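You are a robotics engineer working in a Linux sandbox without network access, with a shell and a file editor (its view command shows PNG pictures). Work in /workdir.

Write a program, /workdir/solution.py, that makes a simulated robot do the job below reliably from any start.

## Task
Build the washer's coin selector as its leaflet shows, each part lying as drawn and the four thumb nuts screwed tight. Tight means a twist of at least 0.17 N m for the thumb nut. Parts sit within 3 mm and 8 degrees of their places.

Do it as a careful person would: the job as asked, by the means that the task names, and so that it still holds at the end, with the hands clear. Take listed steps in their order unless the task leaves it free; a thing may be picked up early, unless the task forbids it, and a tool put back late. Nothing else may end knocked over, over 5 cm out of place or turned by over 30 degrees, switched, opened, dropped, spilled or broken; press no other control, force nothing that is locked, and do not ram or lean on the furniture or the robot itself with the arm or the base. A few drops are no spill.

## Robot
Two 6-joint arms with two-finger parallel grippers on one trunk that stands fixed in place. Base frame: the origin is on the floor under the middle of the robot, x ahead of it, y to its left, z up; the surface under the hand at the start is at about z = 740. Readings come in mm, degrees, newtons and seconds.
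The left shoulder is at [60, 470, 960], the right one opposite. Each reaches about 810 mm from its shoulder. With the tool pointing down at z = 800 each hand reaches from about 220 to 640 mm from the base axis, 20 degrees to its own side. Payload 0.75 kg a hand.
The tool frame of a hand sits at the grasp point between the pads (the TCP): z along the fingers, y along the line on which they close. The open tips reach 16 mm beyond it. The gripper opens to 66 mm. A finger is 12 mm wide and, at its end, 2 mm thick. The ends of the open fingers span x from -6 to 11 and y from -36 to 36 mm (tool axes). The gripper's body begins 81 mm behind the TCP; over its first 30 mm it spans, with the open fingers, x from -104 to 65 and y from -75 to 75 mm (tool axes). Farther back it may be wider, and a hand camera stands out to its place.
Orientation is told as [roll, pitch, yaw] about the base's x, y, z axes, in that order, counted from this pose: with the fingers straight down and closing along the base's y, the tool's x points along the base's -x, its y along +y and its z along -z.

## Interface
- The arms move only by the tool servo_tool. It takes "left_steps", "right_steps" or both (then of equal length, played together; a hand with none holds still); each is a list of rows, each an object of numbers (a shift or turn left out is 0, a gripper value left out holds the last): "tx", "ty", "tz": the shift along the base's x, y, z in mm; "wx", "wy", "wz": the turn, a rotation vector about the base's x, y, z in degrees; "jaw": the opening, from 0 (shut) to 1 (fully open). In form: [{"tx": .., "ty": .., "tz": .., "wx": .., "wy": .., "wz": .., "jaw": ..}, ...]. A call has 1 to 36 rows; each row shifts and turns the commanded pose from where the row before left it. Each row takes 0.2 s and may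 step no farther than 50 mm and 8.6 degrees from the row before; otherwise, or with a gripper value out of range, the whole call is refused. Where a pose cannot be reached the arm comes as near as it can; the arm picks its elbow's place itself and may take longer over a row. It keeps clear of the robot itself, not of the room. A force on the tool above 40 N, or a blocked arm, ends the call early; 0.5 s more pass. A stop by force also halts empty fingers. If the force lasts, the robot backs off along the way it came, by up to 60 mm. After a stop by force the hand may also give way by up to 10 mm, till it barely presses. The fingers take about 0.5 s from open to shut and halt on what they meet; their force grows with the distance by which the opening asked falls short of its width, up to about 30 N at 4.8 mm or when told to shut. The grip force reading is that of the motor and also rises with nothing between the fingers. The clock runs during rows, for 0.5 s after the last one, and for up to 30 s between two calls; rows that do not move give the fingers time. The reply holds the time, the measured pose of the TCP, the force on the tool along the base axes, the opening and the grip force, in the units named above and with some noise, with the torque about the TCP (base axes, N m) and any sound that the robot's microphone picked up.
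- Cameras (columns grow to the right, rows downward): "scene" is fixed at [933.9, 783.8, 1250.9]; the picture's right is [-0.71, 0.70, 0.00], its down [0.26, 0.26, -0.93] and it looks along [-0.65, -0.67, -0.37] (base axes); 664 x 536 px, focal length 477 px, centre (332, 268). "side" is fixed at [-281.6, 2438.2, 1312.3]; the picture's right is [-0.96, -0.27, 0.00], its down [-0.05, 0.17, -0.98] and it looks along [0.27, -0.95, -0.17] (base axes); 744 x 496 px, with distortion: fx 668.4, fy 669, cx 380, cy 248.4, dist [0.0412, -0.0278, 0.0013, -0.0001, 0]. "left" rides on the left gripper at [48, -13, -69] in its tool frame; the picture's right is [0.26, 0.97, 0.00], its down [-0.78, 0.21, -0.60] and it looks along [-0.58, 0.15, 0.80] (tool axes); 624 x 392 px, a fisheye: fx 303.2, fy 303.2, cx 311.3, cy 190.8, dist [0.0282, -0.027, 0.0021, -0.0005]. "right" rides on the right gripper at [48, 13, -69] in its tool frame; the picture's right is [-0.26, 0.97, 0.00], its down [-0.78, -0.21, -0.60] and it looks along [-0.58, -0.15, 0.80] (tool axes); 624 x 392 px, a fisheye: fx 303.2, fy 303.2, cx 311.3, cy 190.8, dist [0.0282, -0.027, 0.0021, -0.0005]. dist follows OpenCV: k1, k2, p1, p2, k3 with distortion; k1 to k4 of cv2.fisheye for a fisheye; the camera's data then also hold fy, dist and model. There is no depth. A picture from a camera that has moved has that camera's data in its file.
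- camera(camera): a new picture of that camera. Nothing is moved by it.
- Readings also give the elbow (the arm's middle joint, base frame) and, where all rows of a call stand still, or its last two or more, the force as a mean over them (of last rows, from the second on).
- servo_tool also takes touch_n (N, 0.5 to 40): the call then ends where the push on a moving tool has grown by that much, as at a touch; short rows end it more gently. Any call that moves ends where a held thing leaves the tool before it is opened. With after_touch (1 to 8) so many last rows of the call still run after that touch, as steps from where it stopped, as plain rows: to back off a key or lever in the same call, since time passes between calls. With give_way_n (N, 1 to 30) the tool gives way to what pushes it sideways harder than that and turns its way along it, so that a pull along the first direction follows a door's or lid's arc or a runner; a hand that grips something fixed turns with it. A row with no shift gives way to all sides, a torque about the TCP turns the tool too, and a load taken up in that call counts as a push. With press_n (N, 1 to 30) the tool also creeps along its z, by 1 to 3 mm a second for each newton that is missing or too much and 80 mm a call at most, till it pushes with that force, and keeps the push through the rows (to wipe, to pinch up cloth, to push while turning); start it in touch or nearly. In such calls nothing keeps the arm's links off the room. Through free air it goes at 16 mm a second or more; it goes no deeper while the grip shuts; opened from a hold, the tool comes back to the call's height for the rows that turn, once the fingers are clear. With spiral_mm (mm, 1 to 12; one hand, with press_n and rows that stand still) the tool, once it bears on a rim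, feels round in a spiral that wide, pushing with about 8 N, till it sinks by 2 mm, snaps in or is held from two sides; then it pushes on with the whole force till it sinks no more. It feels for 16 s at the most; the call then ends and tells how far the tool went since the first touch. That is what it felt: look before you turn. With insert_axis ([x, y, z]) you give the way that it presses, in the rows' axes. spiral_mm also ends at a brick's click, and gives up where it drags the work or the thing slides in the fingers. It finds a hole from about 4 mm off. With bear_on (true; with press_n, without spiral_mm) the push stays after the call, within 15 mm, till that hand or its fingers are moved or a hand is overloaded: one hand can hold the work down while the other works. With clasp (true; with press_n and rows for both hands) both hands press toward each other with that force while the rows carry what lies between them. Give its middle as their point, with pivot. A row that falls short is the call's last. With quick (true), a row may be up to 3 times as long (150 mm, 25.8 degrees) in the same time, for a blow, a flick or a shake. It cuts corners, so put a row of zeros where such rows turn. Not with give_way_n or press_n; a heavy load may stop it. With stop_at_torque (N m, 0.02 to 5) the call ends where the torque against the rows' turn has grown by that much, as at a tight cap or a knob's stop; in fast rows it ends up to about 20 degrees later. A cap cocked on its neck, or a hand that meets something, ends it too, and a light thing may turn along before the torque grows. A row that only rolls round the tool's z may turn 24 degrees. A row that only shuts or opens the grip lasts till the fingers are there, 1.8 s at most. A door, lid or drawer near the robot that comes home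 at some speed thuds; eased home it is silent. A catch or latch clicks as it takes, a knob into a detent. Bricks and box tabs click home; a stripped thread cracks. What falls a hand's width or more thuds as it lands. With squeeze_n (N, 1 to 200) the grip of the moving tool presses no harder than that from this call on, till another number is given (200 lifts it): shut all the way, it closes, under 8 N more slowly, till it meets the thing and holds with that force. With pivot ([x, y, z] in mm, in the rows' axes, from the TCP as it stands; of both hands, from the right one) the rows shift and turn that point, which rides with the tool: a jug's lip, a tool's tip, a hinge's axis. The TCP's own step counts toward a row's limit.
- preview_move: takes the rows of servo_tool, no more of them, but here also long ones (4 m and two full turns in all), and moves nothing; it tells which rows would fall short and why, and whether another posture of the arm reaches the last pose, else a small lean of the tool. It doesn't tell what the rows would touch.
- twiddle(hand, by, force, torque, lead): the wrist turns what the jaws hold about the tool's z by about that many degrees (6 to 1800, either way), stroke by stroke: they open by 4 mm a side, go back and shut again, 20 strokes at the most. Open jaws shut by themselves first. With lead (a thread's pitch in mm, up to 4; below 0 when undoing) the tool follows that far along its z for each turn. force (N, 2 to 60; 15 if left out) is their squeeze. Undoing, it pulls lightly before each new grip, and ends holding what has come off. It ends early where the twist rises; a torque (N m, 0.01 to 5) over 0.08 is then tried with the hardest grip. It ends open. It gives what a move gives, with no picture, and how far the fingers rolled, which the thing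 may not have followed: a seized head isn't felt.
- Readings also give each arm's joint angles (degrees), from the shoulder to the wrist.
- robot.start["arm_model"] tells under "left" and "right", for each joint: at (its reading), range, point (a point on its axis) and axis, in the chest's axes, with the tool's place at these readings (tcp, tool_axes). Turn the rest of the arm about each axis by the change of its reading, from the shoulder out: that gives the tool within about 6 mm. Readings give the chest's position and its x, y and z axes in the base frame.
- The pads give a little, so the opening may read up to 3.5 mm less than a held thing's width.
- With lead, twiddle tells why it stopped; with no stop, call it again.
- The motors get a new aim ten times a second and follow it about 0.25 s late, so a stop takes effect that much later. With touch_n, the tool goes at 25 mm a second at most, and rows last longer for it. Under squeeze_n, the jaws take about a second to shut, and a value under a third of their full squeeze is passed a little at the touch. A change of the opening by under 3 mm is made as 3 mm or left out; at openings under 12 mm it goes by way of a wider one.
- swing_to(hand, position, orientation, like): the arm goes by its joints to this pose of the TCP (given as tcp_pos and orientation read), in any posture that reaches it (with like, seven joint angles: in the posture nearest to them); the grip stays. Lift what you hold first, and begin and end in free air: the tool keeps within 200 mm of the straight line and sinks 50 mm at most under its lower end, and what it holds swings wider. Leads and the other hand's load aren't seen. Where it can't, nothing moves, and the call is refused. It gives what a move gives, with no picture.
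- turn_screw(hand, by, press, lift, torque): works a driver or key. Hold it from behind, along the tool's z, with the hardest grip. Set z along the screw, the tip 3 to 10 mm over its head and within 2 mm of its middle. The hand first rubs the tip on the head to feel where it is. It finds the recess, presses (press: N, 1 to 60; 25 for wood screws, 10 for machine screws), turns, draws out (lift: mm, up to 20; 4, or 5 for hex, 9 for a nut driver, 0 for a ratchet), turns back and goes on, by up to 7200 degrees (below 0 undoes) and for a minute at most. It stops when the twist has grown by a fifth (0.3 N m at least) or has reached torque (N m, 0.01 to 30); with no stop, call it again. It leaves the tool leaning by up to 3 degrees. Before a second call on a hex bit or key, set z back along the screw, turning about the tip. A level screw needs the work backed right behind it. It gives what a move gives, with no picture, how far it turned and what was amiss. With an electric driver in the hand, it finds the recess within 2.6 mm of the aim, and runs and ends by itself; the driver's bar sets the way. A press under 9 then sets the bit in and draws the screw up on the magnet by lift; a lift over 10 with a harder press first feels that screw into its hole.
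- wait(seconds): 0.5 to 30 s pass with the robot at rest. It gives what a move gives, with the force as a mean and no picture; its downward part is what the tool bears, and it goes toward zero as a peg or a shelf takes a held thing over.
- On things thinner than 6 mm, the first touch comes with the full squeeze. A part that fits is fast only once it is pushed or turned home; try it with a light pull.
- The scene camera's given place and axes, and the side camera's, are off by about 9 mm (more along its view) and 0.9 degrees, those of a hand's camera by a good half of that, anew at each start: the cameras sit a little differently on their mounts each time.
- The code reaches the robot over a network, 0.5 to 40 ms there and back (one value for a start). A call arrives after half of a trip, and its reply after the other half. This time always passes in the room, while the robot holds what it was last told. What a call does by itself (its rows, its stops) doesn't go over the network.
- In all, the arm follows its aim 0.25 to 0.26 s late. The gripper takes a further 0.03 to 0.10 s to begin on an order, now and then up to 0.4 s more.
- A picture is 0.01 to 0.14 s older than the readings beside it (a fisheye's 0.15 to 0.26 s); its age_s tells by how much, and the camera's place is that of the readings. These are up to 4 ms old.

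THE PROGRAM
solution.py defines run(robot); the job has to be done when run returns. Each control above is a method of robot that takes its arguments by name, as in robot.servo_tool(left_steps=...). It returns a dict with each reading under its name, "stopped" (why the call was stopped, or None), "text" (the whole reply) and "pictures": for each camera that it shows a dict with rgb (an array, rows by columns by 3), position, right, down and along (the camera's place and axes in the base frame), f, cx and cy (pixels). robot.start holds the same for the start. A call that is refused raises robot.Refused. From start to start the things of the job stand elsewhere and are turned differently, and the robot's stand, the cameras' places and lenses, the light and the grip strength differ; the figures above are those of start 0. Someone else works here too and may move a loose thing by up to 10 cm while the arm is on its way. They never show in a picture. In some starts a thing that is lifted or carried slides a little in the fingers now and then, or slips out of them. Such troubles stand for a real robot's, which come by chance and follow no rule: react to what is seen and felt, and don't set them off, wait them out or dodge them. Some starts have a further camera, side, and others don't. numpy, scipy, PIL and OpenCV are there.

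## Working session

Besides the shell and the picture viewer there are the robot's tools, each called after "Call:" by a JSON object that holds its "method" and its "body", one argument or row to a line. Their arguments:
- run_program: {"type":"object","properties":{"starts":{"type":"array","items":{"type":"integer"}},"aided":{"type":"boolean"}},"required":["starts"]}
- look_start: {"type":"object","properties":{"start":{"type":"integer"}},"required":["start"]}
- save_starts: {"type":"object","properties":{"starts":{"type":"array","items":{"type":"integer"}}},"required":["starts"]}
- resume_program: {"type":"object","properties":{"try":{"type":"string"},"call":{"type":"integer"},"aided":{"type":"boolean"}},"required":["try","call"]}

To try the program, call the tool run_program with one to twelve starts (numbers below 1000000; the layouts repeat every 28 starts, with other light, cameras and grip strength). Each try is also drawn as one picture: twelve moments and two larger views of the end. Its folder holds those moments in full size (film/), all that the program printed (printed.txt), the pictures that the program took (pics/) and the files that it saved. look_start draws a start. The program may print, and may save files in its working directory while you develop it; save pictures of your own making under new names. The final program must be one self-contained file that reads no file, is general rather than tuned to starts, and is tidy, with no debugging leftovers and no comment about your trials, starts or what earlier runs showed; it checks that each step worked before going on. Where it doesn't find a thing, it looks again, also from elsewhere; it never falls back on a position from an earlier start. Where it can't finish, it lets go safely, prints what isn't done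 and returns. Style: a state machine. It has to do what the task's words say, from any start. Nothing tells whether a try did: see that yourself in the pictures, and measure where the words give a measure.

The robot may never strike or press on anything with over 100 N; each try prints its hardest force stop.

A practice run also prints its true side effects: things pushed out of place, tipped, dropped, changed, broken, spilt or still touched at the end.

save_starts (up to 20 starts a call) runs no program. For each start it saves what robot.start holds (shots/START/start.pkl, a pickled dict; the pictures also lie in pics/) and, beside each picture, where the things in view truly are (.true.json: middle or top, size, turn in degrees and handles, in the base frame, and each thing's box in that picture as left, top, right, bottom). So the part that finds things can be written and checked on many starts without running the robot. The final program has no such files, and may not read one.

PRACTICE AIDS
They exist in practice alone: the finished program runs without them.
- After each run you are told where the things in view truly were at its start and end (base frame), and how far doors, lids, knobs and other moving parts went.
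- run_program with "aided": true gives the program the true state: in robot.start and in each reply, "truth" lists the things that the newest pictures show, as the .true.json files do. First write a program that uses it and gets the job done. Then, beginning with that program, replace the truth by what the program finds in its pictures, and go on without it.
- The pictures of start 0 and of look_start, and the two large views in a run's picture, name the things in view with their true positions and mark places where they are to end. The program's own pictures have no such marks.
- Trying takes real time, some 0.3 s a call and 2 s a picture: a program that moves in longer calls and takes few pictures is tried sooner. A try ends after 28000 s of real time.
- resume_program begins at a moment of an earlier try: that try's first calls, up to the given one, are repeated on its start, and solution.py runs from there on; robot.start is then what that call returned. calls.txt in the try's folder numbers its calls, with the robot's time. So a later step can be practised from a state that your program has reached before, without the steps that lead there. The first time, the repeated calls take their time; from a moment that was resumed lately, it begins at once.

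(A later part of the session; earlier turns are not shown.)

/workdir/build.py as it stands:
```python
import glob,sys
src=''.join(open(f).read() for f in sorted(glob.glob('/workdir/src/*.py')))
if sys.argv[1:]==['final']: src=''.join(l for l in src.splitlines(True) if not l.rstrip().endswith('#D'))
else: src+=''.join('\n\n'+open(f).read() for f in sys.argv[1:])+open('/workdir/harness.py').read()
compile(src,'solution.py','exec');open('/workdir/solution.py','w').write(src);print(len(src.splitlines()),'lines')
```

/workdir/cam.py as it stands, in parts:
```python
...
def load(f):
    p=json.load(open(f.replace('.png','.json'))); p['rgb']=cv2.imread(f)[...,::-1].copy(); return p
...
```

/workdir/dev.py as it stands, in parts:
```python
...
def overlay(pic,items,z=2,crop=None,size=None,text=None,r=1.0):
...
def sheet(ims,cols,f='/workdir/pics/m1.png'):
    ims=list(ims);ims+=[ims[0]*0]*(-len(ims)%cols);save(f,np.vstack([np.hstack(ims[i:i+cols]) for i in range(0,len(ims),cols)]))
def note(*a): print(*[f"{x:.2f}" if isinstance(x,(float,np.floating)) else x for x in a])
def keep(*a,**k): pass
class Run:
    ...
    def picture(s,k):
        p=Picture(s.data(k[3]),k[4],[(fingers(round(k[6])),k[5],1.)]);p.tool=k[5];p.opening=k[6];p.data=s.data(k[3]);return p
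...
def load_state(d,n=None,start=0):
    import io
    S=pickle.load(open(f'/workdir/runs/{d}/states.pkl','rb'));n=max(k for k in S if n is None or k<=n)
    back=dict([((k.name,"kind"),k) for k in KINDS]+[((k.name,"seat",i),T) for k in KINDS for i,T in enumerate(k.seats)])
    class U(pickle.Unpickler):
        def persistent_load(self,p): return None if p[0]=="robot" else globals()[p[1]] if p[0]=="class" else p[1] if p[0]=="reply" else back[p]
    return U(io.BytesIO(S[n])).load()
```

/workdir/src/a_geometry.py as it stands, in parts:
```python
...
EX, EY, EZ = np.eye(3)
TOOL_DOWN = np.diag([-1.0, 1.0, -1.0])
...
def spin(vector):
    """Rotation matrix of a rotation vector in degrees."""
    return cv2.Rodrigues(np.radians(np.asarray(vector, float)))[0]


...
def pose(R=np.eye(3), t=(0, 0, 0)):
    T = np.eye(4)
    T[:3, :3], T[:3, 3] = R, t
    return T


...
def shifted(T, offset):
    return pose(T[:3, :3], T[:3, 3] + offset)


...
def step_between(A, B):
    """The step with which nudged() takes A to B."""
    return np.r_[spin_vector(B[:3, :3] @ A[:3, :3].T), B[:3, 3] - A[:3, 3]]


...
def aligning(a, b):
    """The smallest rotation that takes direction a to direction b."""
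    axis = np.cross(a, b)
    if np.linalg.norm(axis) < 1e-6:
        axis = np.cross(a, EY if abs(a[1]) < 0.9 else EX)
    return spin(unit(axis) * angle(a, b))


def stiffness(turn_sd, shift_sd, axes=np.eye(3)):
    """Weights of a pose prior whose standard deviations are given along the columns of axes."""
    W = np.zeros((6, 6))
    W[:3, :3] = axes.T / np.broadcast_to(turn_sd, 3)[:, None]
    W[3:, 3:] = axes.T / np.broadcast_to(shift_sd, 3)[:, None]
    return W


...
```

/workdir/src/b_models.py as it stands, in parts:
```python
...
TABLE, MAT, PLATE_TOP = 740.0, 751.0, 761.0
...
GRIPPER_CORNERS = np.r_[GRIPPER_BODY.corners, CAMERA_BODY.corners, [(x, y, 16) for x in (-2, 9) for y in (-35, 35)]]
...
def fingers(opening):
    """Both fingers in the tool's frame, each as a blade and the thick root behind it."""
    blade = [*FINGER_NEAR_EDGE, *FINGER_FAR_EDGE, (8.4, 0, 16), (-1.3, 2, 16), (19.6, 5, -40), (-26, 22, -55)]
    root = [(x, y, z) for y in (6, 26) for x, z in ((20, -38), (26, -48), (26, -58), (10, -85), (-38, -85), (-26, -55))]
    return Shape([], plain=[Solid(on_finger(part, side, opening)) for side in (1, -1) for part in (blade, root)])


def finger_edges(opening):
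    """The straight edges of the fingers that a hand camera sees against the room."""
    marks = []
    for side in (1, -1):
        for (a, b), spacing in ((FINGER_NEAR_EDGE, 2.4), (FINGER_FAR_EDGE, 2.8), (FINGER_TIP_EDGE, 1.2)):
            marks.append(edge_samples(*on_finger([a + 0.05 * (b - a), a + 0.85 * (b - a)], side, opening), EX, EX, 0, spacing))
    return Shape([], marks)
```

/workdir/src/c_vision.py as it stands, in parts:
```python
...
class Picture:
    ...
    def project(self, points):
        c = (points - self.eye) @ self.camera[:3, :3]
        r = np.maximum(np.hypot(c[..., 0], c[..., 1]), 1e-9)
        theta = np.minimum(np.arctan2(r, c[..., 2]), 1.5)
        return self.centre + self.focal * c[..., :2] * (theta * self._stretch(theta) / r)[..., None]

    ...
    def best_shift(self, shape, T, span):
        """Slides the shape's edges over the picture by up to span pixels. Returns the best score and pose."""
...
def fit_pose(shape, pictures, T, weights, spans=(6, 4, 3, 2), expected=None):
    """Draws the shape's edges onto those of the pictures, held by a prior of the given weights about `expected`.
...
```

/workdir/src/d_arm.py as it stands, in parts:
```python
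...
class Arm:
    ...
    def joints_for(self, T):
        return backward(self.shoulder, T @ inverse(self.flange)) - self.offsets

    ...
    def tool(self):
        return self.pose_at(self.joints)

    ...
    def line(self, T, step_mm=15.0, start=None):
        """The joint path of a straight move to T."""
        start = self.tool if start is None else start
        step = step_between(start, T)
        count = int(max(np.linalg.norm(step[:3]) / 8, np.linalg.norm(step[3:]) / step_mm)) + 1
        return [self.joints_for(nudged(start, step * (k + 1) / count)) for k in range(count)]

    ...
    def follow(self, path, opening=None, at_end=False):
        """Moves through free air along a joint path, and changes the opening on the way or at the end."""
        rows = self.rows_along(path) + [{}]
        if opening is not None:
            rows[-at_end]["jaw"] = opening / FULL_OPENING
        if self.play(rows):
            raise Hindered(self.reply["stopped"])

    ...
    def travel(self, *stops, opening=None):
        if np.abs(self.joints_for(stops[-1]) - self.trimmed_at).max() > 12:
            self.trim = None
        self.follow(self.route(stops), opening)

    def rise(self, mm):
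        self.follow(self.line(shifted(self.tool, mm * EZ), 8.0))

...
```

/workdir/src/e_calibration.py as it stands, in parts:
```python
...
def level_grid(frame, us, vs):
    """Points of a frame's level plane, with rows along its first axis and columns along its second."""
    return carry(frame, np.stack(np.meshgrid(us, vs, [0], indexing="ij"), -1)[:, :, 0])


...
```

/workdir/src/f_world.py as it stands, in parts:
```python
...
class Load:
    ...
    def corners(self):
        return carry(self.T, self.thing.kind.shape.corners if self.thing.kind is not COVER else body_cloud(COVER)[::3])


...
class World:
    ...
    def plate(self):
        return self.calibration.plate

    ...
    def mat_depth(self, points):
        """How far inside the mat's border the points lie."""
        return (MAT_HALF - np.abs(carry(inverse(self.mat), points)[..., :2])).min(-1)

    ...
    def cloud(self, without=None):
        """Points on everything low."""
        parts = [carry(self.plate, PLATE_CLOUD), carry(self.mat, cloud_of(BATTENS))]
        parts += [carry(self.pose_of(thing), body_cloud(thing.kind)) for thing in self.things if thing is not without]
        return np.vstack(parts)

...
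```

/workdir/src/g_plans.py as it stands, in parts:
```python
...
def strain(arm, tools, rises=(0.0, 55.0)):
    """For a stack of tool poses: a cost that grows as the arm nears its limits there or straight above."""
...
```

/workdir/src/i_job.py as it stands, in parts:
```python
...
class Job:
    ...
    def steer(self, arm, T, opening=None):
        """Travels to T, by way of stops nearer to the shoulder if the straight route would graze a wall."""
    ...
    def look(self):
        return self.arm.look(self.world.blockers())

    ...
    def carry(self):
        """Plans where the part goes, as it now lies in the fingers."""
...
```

```bash
cd /workdir; sed -n 261,510p src/i_job.py
```

```text
            return self.lose()
        change = self.correct(seen.T)
        return self.grasp if np.linalg.norm(change[:3]) < 10 and np.linalg.norm(change[3:]) < 16 else self.choose

    def correct(self, T):
        """Takes T as the part's pose, and lets the planned pick follow. Returns the change."""
        old, new = self.thing.T, nearest_twin(self.thing.kind, T, self.thing.T)
        self.thing.T, self.move.pick.tool = new, new @ inverse(old) @ self.move.pick.tool
        return step_between(old, new)

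    def lose(self):
        self.world.things.remove(self.thing)
        self.last_place = np.r_[self.thing.T[:2, 3], MAT]
        return self.choose

    def grasp(self):
        """Goes down round the part, shuts the fingers, lifts it and checks that it is held."""
        arm, thing, pick, grip = self.arm, self.thing, self.move.pick, self.move.hold.grip
        arm.follow(arm.line(shifted(pick.tool, 16 * way_up(pick.tool)), 8.0), pick.opening)
        for _ in range(3):
            picture = self.come_down(pick.tool)
            fit = refit(self.world, thing.kind, picture, thing.T, 3)
            note("  near", fit.score, fit.weakest, step_between(thing.T, fit.T))  #D
            keep("near", picture, [(thing.kind, fit.T)])  #D
            if fit.score < 0.3:
                self.let_go(pick.opening)
                return self.choose
            self.correct(fit.T)
            if arm.miss(pick.tool) < 2.0:
                break
        before = arm.tool
        arm.shut()
        note("  grip", arm.opening, "of", grip.width, arm.reply[arm.side + "_finger_force"], step_between(before, arm.tool))  #D
        if not -4 < arm.opening - grip.width < 2.5:
            self.let_go(pick.opening)
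            return self.choose
        arm.load = Load(thing, grip, pinched(thing.kind, grip, inverse(before) @ thing.T))
        arm.rise(30)
        self.sight_load(self.look())
        arm.load.anchor = arm.load.T
        return self.carry

    def carry(self):
        """Plans where the part goes, as it now lies in the fingers."""
        world, arm, thing = self.world, self.arm, self.thing
        hold = Hold(arm.load.grip, inverse(arm.load.T))
        self.stance = self.move.to_seat and seat_site(world, arm, thing, [hold], self.seat).best(0, 60)
        if self.stance:
            self.goal = inverse(world.plate) @ self.stance.tool @ arm.load.T
            return self.insert
        return self.set_down

    def set_down(self):
        """Lays the part on the mat, or else back where it was."""
        world, arm, thing = self.world, self.arm, self.thing
        hold = Hold(arm.load.grip, inverse(arm.load.T))
        self.counts["relay", id(self.seat)] += 1
        poses, costs = resting_places(world, self.arms, thing, self.seat)
        self.stance = (poses and floor_site(world, arm, thing, [hold], poses, costs).best(0, NO_WAY)
                       or Stance(thing.T @ hold.tool, self.move.pick.opening, 0.0))
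        T = self.stance.tool
        self.go(arm, shifted(T, 12 * EZ))
        self.come_down(shifted(T, 3 * EZ))
        arm.lower(shifted(T, -EZ), 1.5)
        part = arm.tool @ arm.load.T
        thing.T = settled(thing.kind, part, float(world.floor(part[:3, 3])))
        self.let_go(self.stance.opening)
        return self.choose

    def insert(self):
        """Brings the part over its pins, studs or pocket, and feels it in."""
        arm, kind = self.arm, self.thing.kind
        self.go(arm, shifted(self.stance.tool, (kind.catch + 14) * EZ))
        T = self.aim(self.look())
        for nudge in (0, 0, 1, -1, 2, -2):
            above = nudge * unit(np.cross(arm.tool[:3, 1], EZ)) + (kind.catch + 2) * EZ
            for tolerance in (0.5, 0.5, 0.6, 0.7, 0.9):
                T = self.aim(self.come_down(shifted(T, above)))
                if arm.miss(shifted(T, above)) < tolerance:
                    break
            arm.lower(shifted(T, above - 6.5 * EZ), 2.5)
            T = self.aim(self.look())
            note("  peck", nudge, step_between(T @ arm.load.T, arm.tool @ arm.load.T))  #D
            if ((arm.tool - T) @ arm.load.T)[2, 3] < kind.catch - 2.2:
                break
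        else:
            return self.set_down
        arm.lower(shifted(T, kind.short_of_seat * EZ), 3.0)
        note("  home", step_between(T @ arm.load.T, arm.tool @ arm.load.T))  #D
        self.let_go(self.stance.opening)
        return self.check

    def check(self):
        """Looks from several sides whether the part sits in its seat. If not, it counts as loose again."""
        world, thing, seat = self.world, self.thing, self.seat
        pictures = [self.on_plate(self.look())]
        for _ in range(3):
            pictures.append(self.side_view(seat, pictures))
            found = find_at_seat(world, thing, seat, pictures)
            note("  CHECK", thing.kind.name, len(pictures), found.score, step_between(seat, found.T))  #D
            [keep("check", picture, [(thing.kind, found.T)]) for picture in pictures[-2 + (len(pictures) > 2):]]  #D
            if is_home(found, seat):
                self.is_inspected &= thing.seat is seat
                thing.seat = seat
                return self.choose
        note("! not home")  #D
        thing.seat, thing.T, thing.is_tight = None, world.plate @ found.T, False
        return self.choose if found.score > 0.42 else self.lose()

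    def inspect(self):
        """Before the cover goes on, and at the end: looks whether what was fitted still sits."""
        world, pictures = self.world, []
        for arm in self.arms:
            target = world.plate[:3, 3] + 45 * arm.sign * EY
            pictures += [self.on_plate(self.view(arm, target, 105, turn, lean)) for turn, lean in ((-50, 0), (50, 15))]
        is_closed = not world.open_seats(COVER)
        for thing in world.things:
            if thing.seat is not None and (thing.kind in (COVER, NUT) or not is_closed):
                found = find_at_seat(world, thing, thing.seat, pictures)
                note("  INSPECT", thing.kind.name, found.score, step_between(thing.seat, found.T))  #D
                self.doubts += [] if is_home(found, thing.seat) else [thing]
        self.is_inspected = True
        return self.choose

    # ---- states: screwing a nut down

    def start_nut(self):
        """Plans the strokes that turn the nut."""
        self.seat = self.thing.seat
        self.screwing = Screwing(plan_stroke(self.world, self.arms, self.thing))
        if not self.screwing.stroke or self.too_often(("start nut", id(self.seat)), 5):
            return self.finish
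        note("! stroke", self.screwing.stroke.arm.side, self.screwing.stroke.span, lean_of(self.screwing.stroke.tool))  #D
        return self.turn_nut

    def grip_nut(self):
        """Shuts the fingers on the nut's rim. Returns the nut's middle, or None if it is not there."""
        world, screwing, stroke = self.world, self.screwing, self.screwing.stroke
        arm, home = stroke.arm, world.plate @ stroke.tool
        T = shifted(home, screwing.height * EZ)
        self.go(arm, shifted(T, 14 * EZ), Stroke.OPENING)
        for _ in range(4):
            picture = self.come_down(T)
            plate = self.sight_plate(picture)
            picture = picture.anew(world.blockers(without=self.thing))
            seat = plate @ self.seat
            fit = fit_pose(NUT.shape, [picture], shifted(seat, screwing.height * EZ), stiffness(0.5, [0.6, 0.6, 1.5]), (5, 3, 2))
            note("  nut", fit.score, fit.T[:3, 3] - seat[:3, 3], "turns", screwing.turns)  #D
            keep("nut", picture, [(NUT, fit.T)])  #D
            if fit.score < 0.25:
                return None
            screwing.height = float(np.clip(fit.T[2, 3] - seat[2, 3], 0.5, NUT.short_of_seat + 1))
            middle = np.r_[fit.T[:2, 3], seat[2, 3] + screwing.height]
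            T = shifted(plate @ stroke.tool, middle - seat[:3, 3])
            if arm.miss(T) < 1.3:
                break
        arm.shut()
        note("  nutgrip", arm.opening, arm.reply[arm.side + "_finger_force"], step_between(T, arm.tool))  #D
        return middle if 21 < arm.opening < 27 else None

    def release_nut(self):
        if self.arm.opening < 20:
            self.arm.relax()
            self.arm.rise(20)
        self.arm.set_opening(Stroke.OPENING)

    def doubt_nut(self):
        self.release_nut()
        self.doubts.append(self.thing)
        return self.choose

    def turn_nut(self):
        """Turns the nut down by one stroke."""
        screwing, middle = self.screwing, self.grip_nut()
        arm = self.arm
        if middle is None or screwing.turns > 3 * NUT.short_of_seat:
            return self.doubt_nut()
        screwing.turns += max(8, arm.screw(arm.tool, middle, np.arange(8, screwing.stroke.span + 1, 8), 0.12)) / 360
        is_stiff = arm.reply["stopped"] or screwing.turns > NUT.short_of_seat + 0.3
        note("  turned", screwing.turns, "twist", arm.twist, "open", arm.opening, arm.reply[arm.side + "_force"])  #D
        screwing.running += [] if is_stiff else [arm.twist]
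        self.release_nut()
        return self.nip_up if is_stiff and screwing.height < 3.5 else self.turn_nut

    def nip_up(self):
        """Turns the nut on in small steps and reads the twist, until that is ample or the fingers have slipped."""
        screwing, middle = self.screwing, self.grip_nut()
        arm = self.arm
        if middle is None:
            return self.doubt_nut()
        start, friction, twists = arm.tool, np.median(screwing.running + [0.07]), []
        for turn in np.arange(2.5, 41, 2.5):
            arm.screw(start, middle, [turn], 1.0)
            twists.append(arm.twist - friction)
            if sum(twist > AMPLE_TWIST for twist in twists) > 1 or arm.opening < 20:
                break
        note("! nip", screwing.turns, screwing.height, "friction", friction, "max", max(twists))  #D
        note("  twists", np.array(twists), arm.opening)  #D
        self.release_nut()
        screwing.firm_passes += sum(twist > TIGHT_TWIST for twist in twists) > 1
        self.thing.is_tight = screwing.firm_passes > 1
        if self.thing.is_tight:
            self.arm.rise(30)
            return self.choose
        if self.too_often(("nip up", id(self.seat)), 12):
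            return self.finish
        return self.nip_up if max(twists) > 0.1 else self.turn_nut

    # ---- states: troubles and the end

    def slipped(self):
        """The part has fallen: it is looked for below the fingers."""
        arm = self.arm
        self.thing.T, arm.load = arm.tool @ arm.load.T, None
        arm.rise(30)
        return self.lose()

    def hindered(self):
        """Backs away from what stopped the arm."""
        if self.too_often("hindered", 10):
            return self.finish
        arm = self.arm
        arm.relax()
        if not arm.load and arm.opening < Stroke.OPENING - 2:
            arm.set_opening(arm.opening + 6)
        arm.rise(25)
        return self.carry if arm.load else self.choose if self.world.mat is not None else self.survey

    def finish(self):
        """Lays down what is held, takes the hands away and tells what is not done."""
        world = self.world
        if not self.too_often("finish", 2):
            if self.arm.load:
                self.set_down()
            for arm in sorted(self.arms, key=lambda arm: arm is not self.arm):
                self.park(arm)
        undone = [f"{kind.name} not fitted" for kind in KINDS for _ in world.open_seats(kind)]
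        undone += ["nut not tight" for _ in world.slack_nuts()]
        print("Not done: " + ", ".join(undone) if undone else "The coin selector is built.")


def run(robot):
    job = Job(robot)
    job.run(job.survey)
```

```bash
cd /workdir; cat dev.py | head -70; cat t20.py; cat t8.py; cat tr.py | head -60; cat ed.py
```

```text
"""exec the sources into this namespace + drawing helpers"""
import glob as _g, pickle, json, time, sys, glob
from scipy.optimize import least_squares
for _f in sorted(_g.glob('/workdir/src/*.py')): exec(compile(open(_f).read(),_f,'exec'))
np.set_printoptions(precision=2,suppress=True,linewidth=200)
def save(f,im): cv2.imwrite(f,np.ascontiguousarray(im[...,::-1]))
def loadpic(f):
    p=json.load(open(f.replace('.png','.json'))); p['rgb']=cv2.imread(f)[...,::-1].copy(); return p
def camT(p): return pose(Rotation.from_matrix(np.array([p['right'],p['down'],p['along']]).T).as_matrix(),p['position'])
def overlay(pic,items,z=2,crop=None,size=None,text=None,r=1.0):
    if crop is not None:
        (u,v),half=crop;z=size/(2*half);o=np.array([u-half,v-half])
        im=cv2.warpAffine(pic.rgb,np.array([[z,0,-o[0]*z],[0,z,-o[1]*z]]),(size,size),flags=cv2.INTER_CUBIC)
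    else:
        o=np.array([-.5+.5/z]*2);im=cv2.resize(pic.rgb,None,fx=z,fy=z,interpolation=cv2.INTER_CUBIC)
    for shape,T in items:
        _,px,_,sil=pic.trace(shape,T)
        for p,s in zip(px,sil): cv2.circle(im,tuple(int(a) for a in (p-o)*z*16),int(16*r),(255,0,255) if s else (0,255,255),-1,cv2.LINE_AA,4)
    im=np.ascontiguousarray(im[::-1,::-1])
    if text:
        for i,l in enumerate(text.split('\n')): cv2.putText(im,l,(3,13+14*i),0,.45,(0,0,0),3);cv2.putText(im,l,(3,13+14*i),0,.45,(255,255,255),1)
    return im
def sheet(ims,cols,f='/workdir/pics/m1.png'):
    ims=list(ims);ims+=[ims[0]*0]*(-len(ims)%cols);save(f,np.vstack([np.hstack(ims[i:i+cols]) for i in range(0,len(ims),cols)]))
def note(*a): print(*[f"{x:.2f}" if isinstance(x,(float,np.floating)) else x for x in a])
def keep(*a,**k): pass
class Run:
    def __init__(s,d):
        s.log=pickle.load(open(d+'/log.pkl','rb'));s.calls={e[1]:e for e in s.log if e[0]!='keep'};s.keeps=[e for e in s.log if e[0]=='keep']
    def data(s,n):
        p=dict(s.calls[n][3]['pic']);p['rgb']=cv2.imdecode(p['rgb'],1);return p
    def picture(s,k):
        p=Picture(s.data(k[3]),k[4],[(fingers(round(k[6])),k[5],1.)]);p.tool=k[5];p.opening=k[6];p.data=s.data(k[3]);return p
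    def items(s,k): return [(PLATE if n=='plate' else [q for q in KINDS if q.name==n][0].shape,T) for n,T in k[7]]
class Still:
    def __init__(s,n): s.start=pickle.load(open(f'/workdir/shots/{n}/start.pkl','rb'))
def checkpoint(*a): pass
def load_state(d,n=None,start=0):
    import io
    S=pickle.load(open(f'/workdir/runs/{d}/states.pkl','rb'));n=max(k for k in S if n is None or k<=n)
    back=dict([((k.name,"kind"),k) for k in KINDS]+[((k.name,"seat",i),T) for k in KINDS for i,T in enumerate(k.seats)])
    class U(pickle.Unpickler):
        def persistent_load(self,p): return None if p[0]=="robot" else globals()[p[1]] if p[0]=="class" else p[1] if p[0]=="reply" else back[p]
    return U(io.BytesIO(S[n])).load()
from t8 import *
def gaps(world,tool,opening,cloud):
    hand=fingers(round(opening));local=carry(inverse(tool),cloud);corners,body=carry(tool,hand.corners),carry(tool,np.r_[CAMERA_BODY.corners,GRIPPER_SKIN])
    return dict(ffloor=(corners[:,2]-world.floor(corners,3)).min()+1,bfloor=(body[:,2]-world.floor(body,25)).min()-4,fwall=world.wall_gap(corners),bwall=world.wall_gap(body)-3,fcloud=hand.distance(local).min(),bcloud=GRIPPER_BODY.distance(local).min()-3,ccloud=CAMERA_BODY.distance(local).min()-3)
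def why(s):
    w,arms=full(s);out=[]
    for k in KINDS:
        things=w.loose(k);things.sort(key=lambda t:-t.T[1,3]);seats=sorted(k.seats,key=lambda T:T[0,3])
        for th,seat in zip(things,seats):
            if w.mat_depth(th.T[:3,3])<70 and not plan_move(w,arms,th,seat):
                T=squared(k,th.T);holds=holds_of(k,T);arm=min(arms,key=lambda a:np.linalg.norm(a.shoulder-T[:3,3]));src=pick_site(w,arm,th,holds,T);best=None;n=0
                for i in np.argsort(src.least):
                    if src.least[i]>=NO_WAY or not holds[i].fits(k): continue
                    for v in np.argsort(src.costs[i])[:12]:
                        if src.costs[i,v]<NO_WAY:
                            n+=1;g=gaps(w,src.tools[i,v],min(66,holds[i].grip.width+9),src.cloud);m=min(g,key=g.get)
                            if best is None or g[m]>best[0]: best=(g[m],m,lean_of(src.tools[i,v]),holds[i].grip.width)
                out.append(f"{s} {k.name} {T[:3,3].round()} tilt {th.tilt:.0f} yaw-radial {wrap(heading(T[:,0])-heading(T[:3,3]-arm.shoulder)):.0f} d{np.linalg.norm((T[:3,3]-arm.shoulder)[:2]):.0f} depth {w.mat_depth(T[:3,3]):.0f} n{n} "+(f"gap {best[0]:.1f} {best[1]} lean {best[2]:.0f} w{best[3]}" if best else ''))
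            th.seat=seat
    return out
if __name__=='__main__':
    with Pool(2) as P: print('\n'.join(sum(P.map(why,[int(a) for a in sys.argv[1:]] or range(28)),[])))
from tr import *
from multiprocessing import Pool
LEAF={0:(-138,215,-6.8),1:(38,239,6.8),2:(-25,242,-3),4:(-5,248,-6),9:(-48,258,-6),14:(-96,220,-5),18:(-7,237,-7),22:(-46,255,-1)}
def allrests(k): return [t[:3,:3]@r for r in rests_of(k) for t in k.twins]
def full(s):
    w,arms=mkworld(s);c=[t for t in w.things if t.kind is COVER][0].T[:3,3];w.calibration.plate=pose(spin(-90*EZ),[c[0]-55,c[1]-275,761]);w.mat=w.plate@pose(t=(0,-35,-10))
    u,v,a=LEAF.get(s,(-40,262,0));w.leaflet=w.mat@pose(spin(a*EZ)@spin(60*EX),(u,v,-7))
    for th in w.things:
        if th.tilt>60:
            out=w.outward(th.T[:3,3]);c=[]
            for up in allrests(th.kind):
                if abs(up[2])>.3 or abs(resting_height(th.kind,aligning(up,EZ),TABLE)-th.T[2,3])>1.6: continue
                for y in range(0,360,2):
                    R=spin(EZ*y)@aligning(up,EZ)
                    c.append(((0 if th.kind.is_round else abs(wrap(heading(R[:,0])-heading(th.T[:,0]))))+(1 if th.kind.is_round else .05)*angle(R[:,2],out),R))
            th.T=pose(min(c,key=lambda c:c[0])[1],th.T[:3,3])
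        elif th.tilt>3: th.T=pose(spin(np.cross(EZ,w.outward(th.T[:3,3]))*th.tilt)@th.T[:3,:3],th.T[:3,3])
    return w,arms
def job(s):
    w,arms=full(s);out=[];t0=time.time()
    for k in KINDS:
        things=w.loose(k);things.sort(key=lambda t:-t.T[1,3]);seats=sorted(k.seats,key=lambda T:T[0,3])
        for th,seat in zip(things,seats):
            line=[]
            for n in range(4):
                m=plan_move(w,arms,th,seat,5.*(1+n))
                if not m: line.append('NONE');break
                line.append(f"{m.arm.side[0]}{m.cost:.0f}({lean_of(m.pick.tool):.0f},{lean_of(m.place.tool):.0f},w{m.hold.grip.width})")
                if m.to_seat: break
                P=m.place.tool@inverse(m.hold.tool);ups=[EZ,-EZ,unit(P[2,:3]*[1,1,0])] if k.is_round else allrests(k)
                up=max(ups,key=lambda u:u@P[2,:3]);R=aligning(P[:3,:3]@up,EZ)@P[:3,:3];th.T=pose(R,[*P[:2,3],resting_height(k,R,MAT)])
                line[-1]+=f">{P[:2,3].round().astype(int)}s{angle(up,P[2,:3]):.0f}T{angle(R[:,2],EZ):.0f}"
            if len(line)>1 or not m or m.cost>4.5: out.append(k.name+' '+' '.join(line))
            th.seat=seat
    return f'{s} ({time.time()-t0:.0f}s): '+' | '.join(out)
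if __name__=='__main__':
    with Pool(2) as P: print('\n'.join(P.map(job,[int(a) for a in sys.argv[1:]] or range(28))))
from dev import *
NAMES={'long coin ramp':LONG_RAMP,'short coin ramp':SHORT_RAMP,'parting wedge':PARTING_WEDGE,'brake magnet':MAGNET,'gauge roller':ROLLER,'cover spacer':SPACER,'bounce anvil':ANVIL,'thumb nut':NUT,'coin cradle':CRADLE,'return lever':LEVER,'counting switch':SWITCH,'selector cover':COVER}
def truth(s):
    T={}
    for f in glob.glob(f'/workdir/shots/{s%28}/pics/*.true.json'):
        for t in json.load(open(f))['things']: T[(t['name'],tuple(t['centre']))]=t
    return list(T.values())
def mkworld(s):
    r=Still(s);arms=[Arm(r,h) for h in('left','right')];w=World(Calibration(arms))
    for t in truth(s):
        th=Thing(NAMES[t['name']],pose(spin(EZ*t['yaw']),t['centre']));th.tilt=t['tilt'];w.things.append(th)
    c=[t for t in w.things if t.kind is COVER][0].T[:3,3];w.calibration.plate=pose(spin(-90*EZ),[c[0]-50,c[1]-275,761])
    return w,arms
import os;os.chdir('/workdir')
def sub(f,a,b,n=1):
    f=f if '.' in f else [('src/'+x) for x in sorted(os.listdir('src')) if x.startswith(f)][0]
    s=open(f).read(); assert a in s,(f,a); open(f,'w').write(s.replace(a,b,n))
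def between(f,a,b,new):
    """replace from the start of a up to (not including) b"""
    f=f if '.' in f else [('src/'+x) for x in sorted(os.listdir('src')) if x.startswith(f)][0]
    s=open(f).read(); i=s.index(a); j=s.index(b,i+len(a)) if b else len(s); open(f,'w').write(s[:i]+new+s[j:])
```

```bash
cd /workdir; python3 - <<'E'
from dev import *
job,name=load_state('028_start27',71);w=job.world
print(name,w.plate[:3,3],w.mat[:3,3]);print(sorted(pickle.load(open('runs/028_start27/states.pkl','rb')))[:5])
for t in w.things: print(t.kind.name,t.T[:3,3].round())
for a in job.arms: print(a.tool[:3,3],a.joints,a.offsets)
pts=level_grid(w.mat,np.arange(-420,421,10),np.arange(-145,141,10)).reshape(-1,3)
c=cKDTree(w.cloud()[:,:2]).query(pts[:,:2])[0];c=np.minimum(c,w.mat_depth(pts))
for i in np.argsort(-c)[:8]: print(pts[i],c[i])
E
```

```text
approach [436.92  -2.8  760.7 ] [400.42  -2.08 750.99]
[0, 71, 73, 79, 81]
nut [308. -26. 757.]
nut [335. 148. 758.]
nut [382. 301. 758.]
short ramp [ 518. -392.  759.]
nut [327. 336. 758.]
spacer [344.  45. 759.]
switch [553. -64. 757.]
spacer [279. 102. 759.]
cradle [540. 133. 758.]
long ramp [ 395. -210.  758.]
wedge [ 602. -236.  747.]
roller [ 378. -414.  758.]
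anvil [ 425. -405.  759.]
lever [ 319. -344.  757.]
spacer [582. 312. 747.]
cover [492. 274. 774.]
spacer [281. 335. 759.]
[501.98 503.81 914.73] [  3.91 -63.65  87.45   1.74  58.05   9.05] [ 0.42  0.02  0.26 -1.86 -1.97 -8.54]
[ 504.42 -497.44  916.59] [ -1.72 -63.34  87.28  -3.61  55.27  -2.08] [-1.56 -0.24 -0.16  3.13  1.47  2.47]
[ 433.07 -302.35  751.06] 93.48424127638923
[ 443.07 -302.42  751.06] 92.23030954978842
[ 463.14 -292.58  751.06] 89.83816659842668
[ 453.14 -292.5   751.06] 89.41026585524425
[ 473.22 -282.66  751.06] 88.06168675667877
[ 423.07 -302.27  751.06] 86.88297609189381
[ 443.14 -292.42  751.06] 86.63796305344938
[ 453.07 -302.5   751.06] 86.19038777455299
```

```bash
cd /workdir; cat > x.py <<'E'
LIMIT=420
RESUME=('028_start27',71)
def resumed(job,robot):
    L,R=job.arms
    for a in job.arms: a.robot=robot
    job.steer(L,pose(TOOL_DOWN,(300,430,940)))
    R.travel(pose(TOOL_DOWN,(380,-130,880)),opening=30)
    Rl=spin(-EX*50)@spin(-90*EZ)@TOOL_DOWN
    tl=pose(Rl,(380,20,990))
    note("strain",strain(L,tl[None],[0.])[0],L.joints_for(tl))
    L.travel(pose(spin(-EZ*60)@TOOL_DOWN,(380,200,960)),tl,opening=66)
    for yaw in (-90,-45,0,45,90,135,180):
        T=pose(spin(EZ*yaw)@TOOL_DOWN,(380,-130,880))
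        if strain(R,T[None],[0.])[0]>100: note("skip",yaw);continue
        R.travel(T);R.look();p=L.look();keep("hand",p,[("right",R.tool)]);note("hand",yaw,R.opening)
    L.travel(pose(spin(-EZ*60)@TOOL_DOWN,(380,200,960)),pose(TOOL_DOWN,(300,430,940)))
    spot=np.array([440,-300,MAT])
    R.travel(pose(TOOL_DOWN,(400,-300,900)),opening=30)
    for az,lean in [(0,50),(0,58),(0,70),(30,60),(-30,60),(60,60),(-60,60),(90,65),(135,55),(180,55)]:
        a,l=np.radians([az,lean]);d=np.array([np.cos(a)*np.sin(l),np.sin(a)*np.sin(l),np.cos(l)])
        R0=aligning(d,-EZ);h=(GRIPPER_CORNERS@d).max();low=np.array([60*np.cos(a),60*np.sin(a),-60])
        Ts=[]
        for yaw in range(0,360,10):
            M=spin(EZ*yaw)@R0;t=spot-M@low;t[2]=MAT+h+6;Ts.append(pose(M,t))
        Ts=np.array(Ts);c=strain(R,Ts,(-30.,0.,70.));T=Ts[c.argmin()]
        if c.min()>100: note("skip",az,lean);continue
        R.travel(pose(TOOL_DOWN,(400,-300,900)));R.travel(T)
        for k in range(1,8):
            G=shifted(T,-EZ*10*k);R.follow(R.line(G,3.0));R.look()
            if R.tool[2,3]-G[2,3]>7: break
        dd=-R.tool[2,:3]
        note("! probe",az,lean,"d",dd,"support",R.tool[2,3]-MAT,"model",(GRIPPER_CORNERS@dd).max(),"tips",(fingers(30).corners@dd).max(),"over",R.tool[2,3]-G[2,3],R.reply["right_force"])
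        R.rise(40)
E
python3 build.py x.py; python3 - <<'E'
from dev import *
job,name=load_state('028_start27',71);L,R=job.arms
for yaw in (-90,90):
  Rl=spin(-EX*50)@spin(yaw*EZ)@TOOL_DOWN;tl=pose(Rl,(380,20,990));print(Rl,strain(L,tl[None],[0.]),L.joints_for(tl),(tl@L.mount)[:3,2:])
E
```

```text
2342 lines
[[-0.    1.    0.  ]
 [ 0.64  0.   -0.77]
 [-0.77 -0.   -0.64]] [0.] [-43.43 -59.54  79.57 -50.91  46.49  86.58] [[  0.15 367.14]
 [ -0.99 109.46]
 [ -0.07 998.96]]
[[-0.   -1.    0.  ]
 [-0.64  0.   -0.77]
 [ 0.77 -0.   -0.64]] [0.] [-43.12 -59.4   79.79 -51.81  46.48 -92.38] [[  -0.15  392.86]
 [  -0.24   44.36]
 [  -0.96 1076.55]]
```

Call:
{"method": "resume_program", "body": {
  "try": "028_start27",
  "call": 71
}}

```text
start 27: the program ran to its end; ended at 296 s after 91 calls; force stops 1, the hardest at 40 N; side effects: cs board is still touched; picture: runs/029_start27/film.png
truly, at the start (base frame, mm): long coin ramp middle [396.0, -207.0, 758.0], turned -164.0 degrees; short coin ramp middle [521.0, -389.0, 758.0], turned -32.0 degrees; parting wedge middle [602.0, -231.0, 747.0], turned 23.0 degrees; brake magnet middle [274.0, -98.0, 758.0], turned 48.0 degrees; gauge roller middle [382.0, -412.0, 758.0], turned 34.0 degrees; bounce anvil middle [429.0, -403.0, 758.0], turned -87.0 degrees; coin cradle middle [536.0, 136.0, 758.0], turned 16.0 degrees; return lever middle [321.0, -342.0, 758.0], turned -7.0 degrees; counting switch middle [552.0, -60.0, 758.0], turned 137.0 degrees; selector cover middle [490.0, 275.0, 776.0], turned -90.0 degrees; cover spacer middle [276.0, 104.0, 759.0], turned -80.0 degrees; cover spacer middle [341.0, 48.0, 759.0], turned 52.0 degrees; cover spacer middle [580.0, 314.0, 748.0], turned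 81.0 degrees; cover spacer middle [278.0, 336.0, 759.0], turned -150.0 degrees; thumb nut middle [307.0, -24.0, 757.0], turned 89.0 degrees; thumb nut middle [333.0, 150.0, 757.0], turned 86.0 degrees
truly, at the end (base frame, mm): long coin ramp middle [396.0, -205.0, 758.0], turned -160.0 degrees; short coin ramp middle [521.0, -389.0, 758.0], turned -32.0 degrees; parting wedge middle [602.0, -231.0, 747.0], turned 23.0 degrees; brake magnet middle [274.0, -98.0, 758.0], turned 49.0 degrees; gauge roller middle [304.0, -371.0, 758.0], turned 35.0 degrees; bounce anvil middle [429.0, -403.0, 758.0], turned -87.0 degrees; coin cradle middle [536.0, 136.0, 758.0], turned 16.0 degrees; return lever middle [321.0, -342.0, 758.0], turned -7.0 degrees; counting switch middle [552.0, -60.0, 758.0], turned 137.0 degrees; selector cover middle [490.0, 275.0, 776.0], turned -90.0 degrees; cover spacer middle [276.0, 104.0, 759.0], turned -80.0 degrees; cover spacer middle [341.0, 48.0, 759.0], turned 52.0 degrees; cover spacer middle [580.0, 314.0, 748.0], turned 81.0 degrees; cover spacer middle [278.0, 336.0, 759.0], turned -150.0 degrees; thumb nut middle [307.0, -24.0, 757.0], turned 89.0 degrees; thumb nut middle [333.0, 150.0, 757.0], turned 86.0 degrees
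Traceback (most recent call last):
  File "solution.py", line 2337, in run
    try: _run(Spy(robot))
         ~~~~^^^^^^^^^^^^
  File "solution.py", line 2335, in _run
    resumed(job, robot) if "resumed" in globals() else job.run(getattr(job, name))
    ~~~~~~~^^^^^^^^^^^^
  File "solution.py", line 2281, in resumed
    G=shifted(T,-EZ*10*k);R.follow(R.line(G,3.0));R.look()
                          ~~~~~~~~^^^^^^^^^^^^^^^
  File "solution.py", line 815, in follow
    raise Hindered(self.reply["stopped"])
<run_path>.Hindered: stopped in row 7 (right hand): the force on the tool passed its limit at 40 N (the readings are from after the stop); the commanded pose is now the measured one

MB 118 calls 162 real 299 cpu 2
```

```bash
cd /workdir; cat runs/029_start27/notes.txt | cut -c1-220 | head -40; python3 - <<'E'
from dev import *
r=Run('runs/029_start27');ims=[]
for k in r.keeps:
    if k[1]=='hand':
        p=r.picture(k);T=k[7][0][1];u=p.project(carry(T,[0,0,-60]))
        ims.append(overlay(p,[],crop=(u,130),size=520)[::-1,::-1])
sheet(ims,3)
E
```

```text
[73] strain 0.00 [-43.43 -59.54  79.57 -50.91  46.49  86.58]
[77] hand -90 29.90
[80] hand -45 29.90
[83] hand 0 29.90
[86] hand 45 29.90
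[89] hand 90 29.90
[92] hand 135 29.90
[95] hand 180 29.90
[101] ! probe 0 50 d [ 0.78 -0.    0.63] support 25.47 model 17.18 tips 16.66 over 12.29 [-13.4, -11.1, 24.6]
[110] ! probe 0 58 d [0.86 0.01 0.52] support 17.64 model 30.53 tips 15.57 over 13.01 [-2.2, -1.4, 18.9]
[119] ! probe 0 70 d [ 0.94 -0.03  0.34] support 33.62 model 50.91 tips 13.86 over 7.75 [-11.1, -3.0, 20.4]
[128] ! probe 30 60 d [0.76 0.42 0.5 ] support 23.84 model 40.08 tips 21.48 over 7.12 [-3.7, -2.2, 15.4]
[139] ! probe -30 60 d [ 0.78 -0.39  0.48] support 22.77 model 41.75 tips 20.94 over 16.04 [-5.3, -0.1, 20.9]
[151] ! probe 60 60 d [0.46 0.73 0.5 ] support 25.99 model 44.23 tips 24.26 over 16.10 [-12.8, -5.0, 32.0]
[162]    >> servo_tool stopped in row 7 (right hand): the force on the tool passed its limit at 40 N (the readings are from after the stop); the commanded pose is now the measured one
[162] Traceback (most recent call last):
  File "solution.py", line 2337, in run
    try: _run(Spy(robot))
         ~~~~^^^^^^^^^^^^
  File "solution.py", line 2335, in _run
    resumed(job, robot) if "resumed" in globals() else job.run(getattr(job, name))
    ~~~~~~~^^^^^^^^^^^^
  File "solution.py", line 2281, in resumed
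    G=shifted(T,-EZ*10*k);R.follow(R.line(G,3.0));R.look()
                          ~~~~~~~~^^^^^^^^^^^^^^^
  File "solution.py", line 815, in follow
    raise Hindered(self.reply["stopped"])
<run_path>.Hindered: stopped in row 7 (right hand): the force on the tool passed its limit at 40 N (the readings are from after the stop); the commanded pose is now the measured one
```

View /workdir/pics/m1.png

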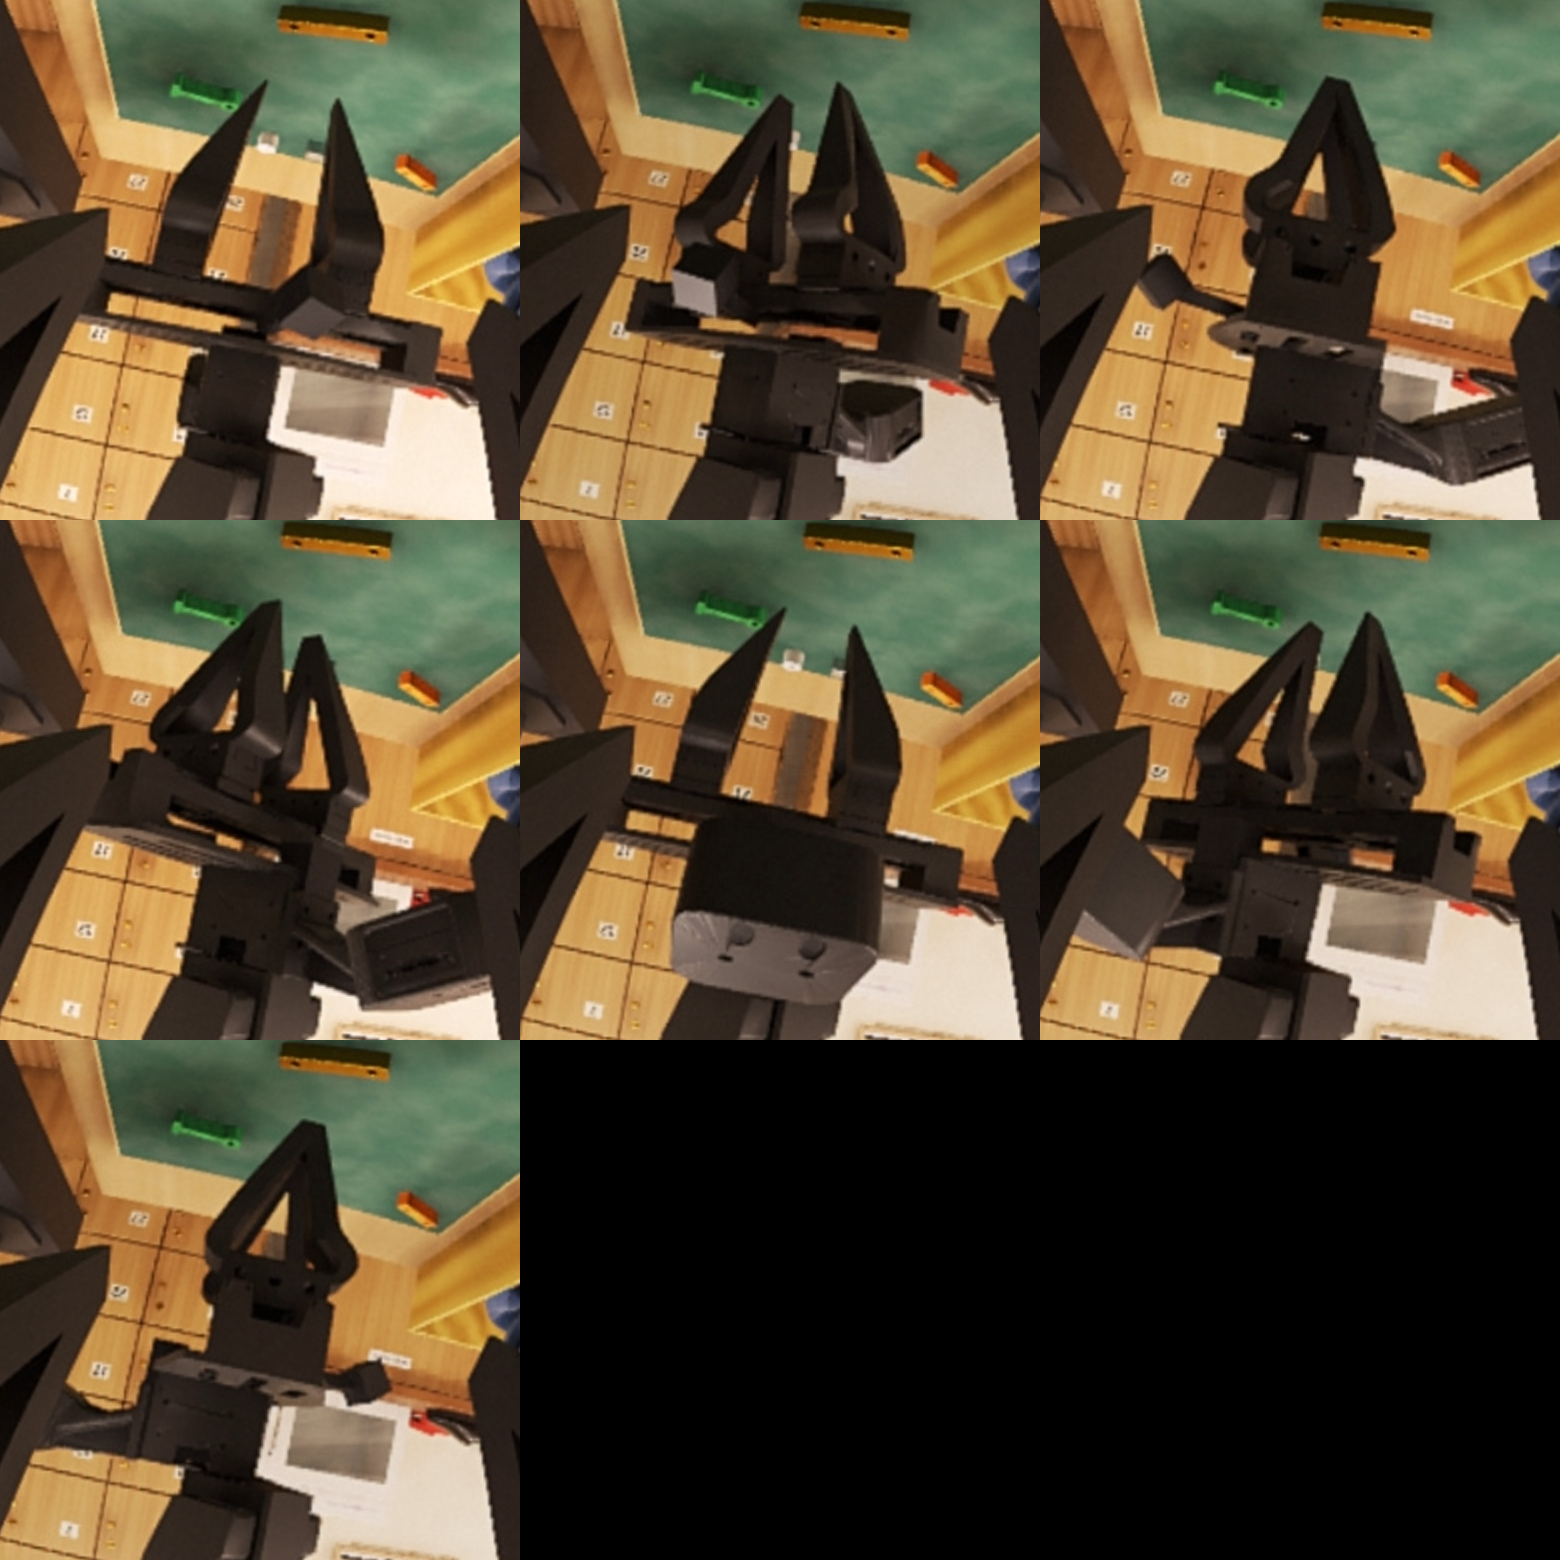

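```bash
cd /workdir; cat > t21.py <<'E'
from dev import *
r=Run('runs/029_start27');ims=[]
def box(x,y,z): return np.array([(a,b,c) for a in x for b in y for c in z],float)
job,_=load_state('028_start27',71);M=job.arms[1].given_mount;print(M,job.arms[1].mount)
cube=carry(M,box((-8,8),(-8,8),(-3,-19)))
d405=box((-21,21),(-21,21),(0,-23))@spin(25*EY).T+[-78,0,-104]
B=[box((-32,16),(-75,75),(-78,-106)),cube,d405,box((-35,15),(-20,20),(-106,-150))]
def draw(p,T,im,o,z,pts,col):
    P=carry(T,pts)
    for i in range(8):
        for j in range(i):
            if bin(i^j).count('1')==1:
                q=p.project(P[i]+np.linspace(0,1,8)[:,None]*(P[j]-P[i]));cv2.polylines(im,[np.int32((q-o)*z*16)],False,col,1,cv2.LINE_AA,4)
for k in r.keeps:
    if k[1]=='hand':
        p=r.picture(k);T=k[7][0][1]
        T=p.best_shift(finger_edges(30),T,14)[1];f=fit_pose(finger_edges(30),[p],T,stiffness(1,2));T=f.T;print(f.score,step_between(k[7][0][1],T))
        u=p.project(carry(T,[0,0,-70]));h=140;z=600/(2*h);o=u-h
        p.rgb=np.uint8(255*(p.rgb/255.)**.6)
        im=np.ascontiguousarray(overlay(p,[(finger_edges(30),T)],crop=(u,h),size=600)[::-1,::-1])
        for b,c in zip(B,[(255,0,0),(0,255,0),(0,200,255),(255,255,0)]): draw(p,T,im,o,z,b,c)
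        ims.append(im[::-1,::-1])
sheet([ims[i] for i in (0,1,2,4,5,6)],3)
E
python3 t21.py
```

```text
[[ -0.26  -0.78  -0.58  47.49]
 [  0.97  -0.21  -0.15  12.03]
 [ -0.    -0.6    0.8  -69.64]
 [  0.     0.     0.     1.  ]] [[ -0.25  -0.78  -0.57  56.35]
 [  0.97  -0.2   -0.15  11.41]
 [ -0.    -0.59   0.81 -69.1 ]
 [  0.     0.     0.     1.  ]]
0.9047106619590521 [-0.21  0.44 -0.73  0.93  1.3   1.19]
0.8226701198396411 [-0.34  0.29 -0.53  1.26 -0.13 -0.32]
0.4306238464810415 [ 0.69 -0.56 -0.49  1.22  0.18 -0.63]
0.0 [0. 0. 0. 0. 0. 0.]
0.0 [0. 0. 0. 0. 0. 0.]
0.0 [0. 0. 0. 0. 0. 0.]
0.0 [ 0.    0.    0.   10.97  2.13 -5.74]
```

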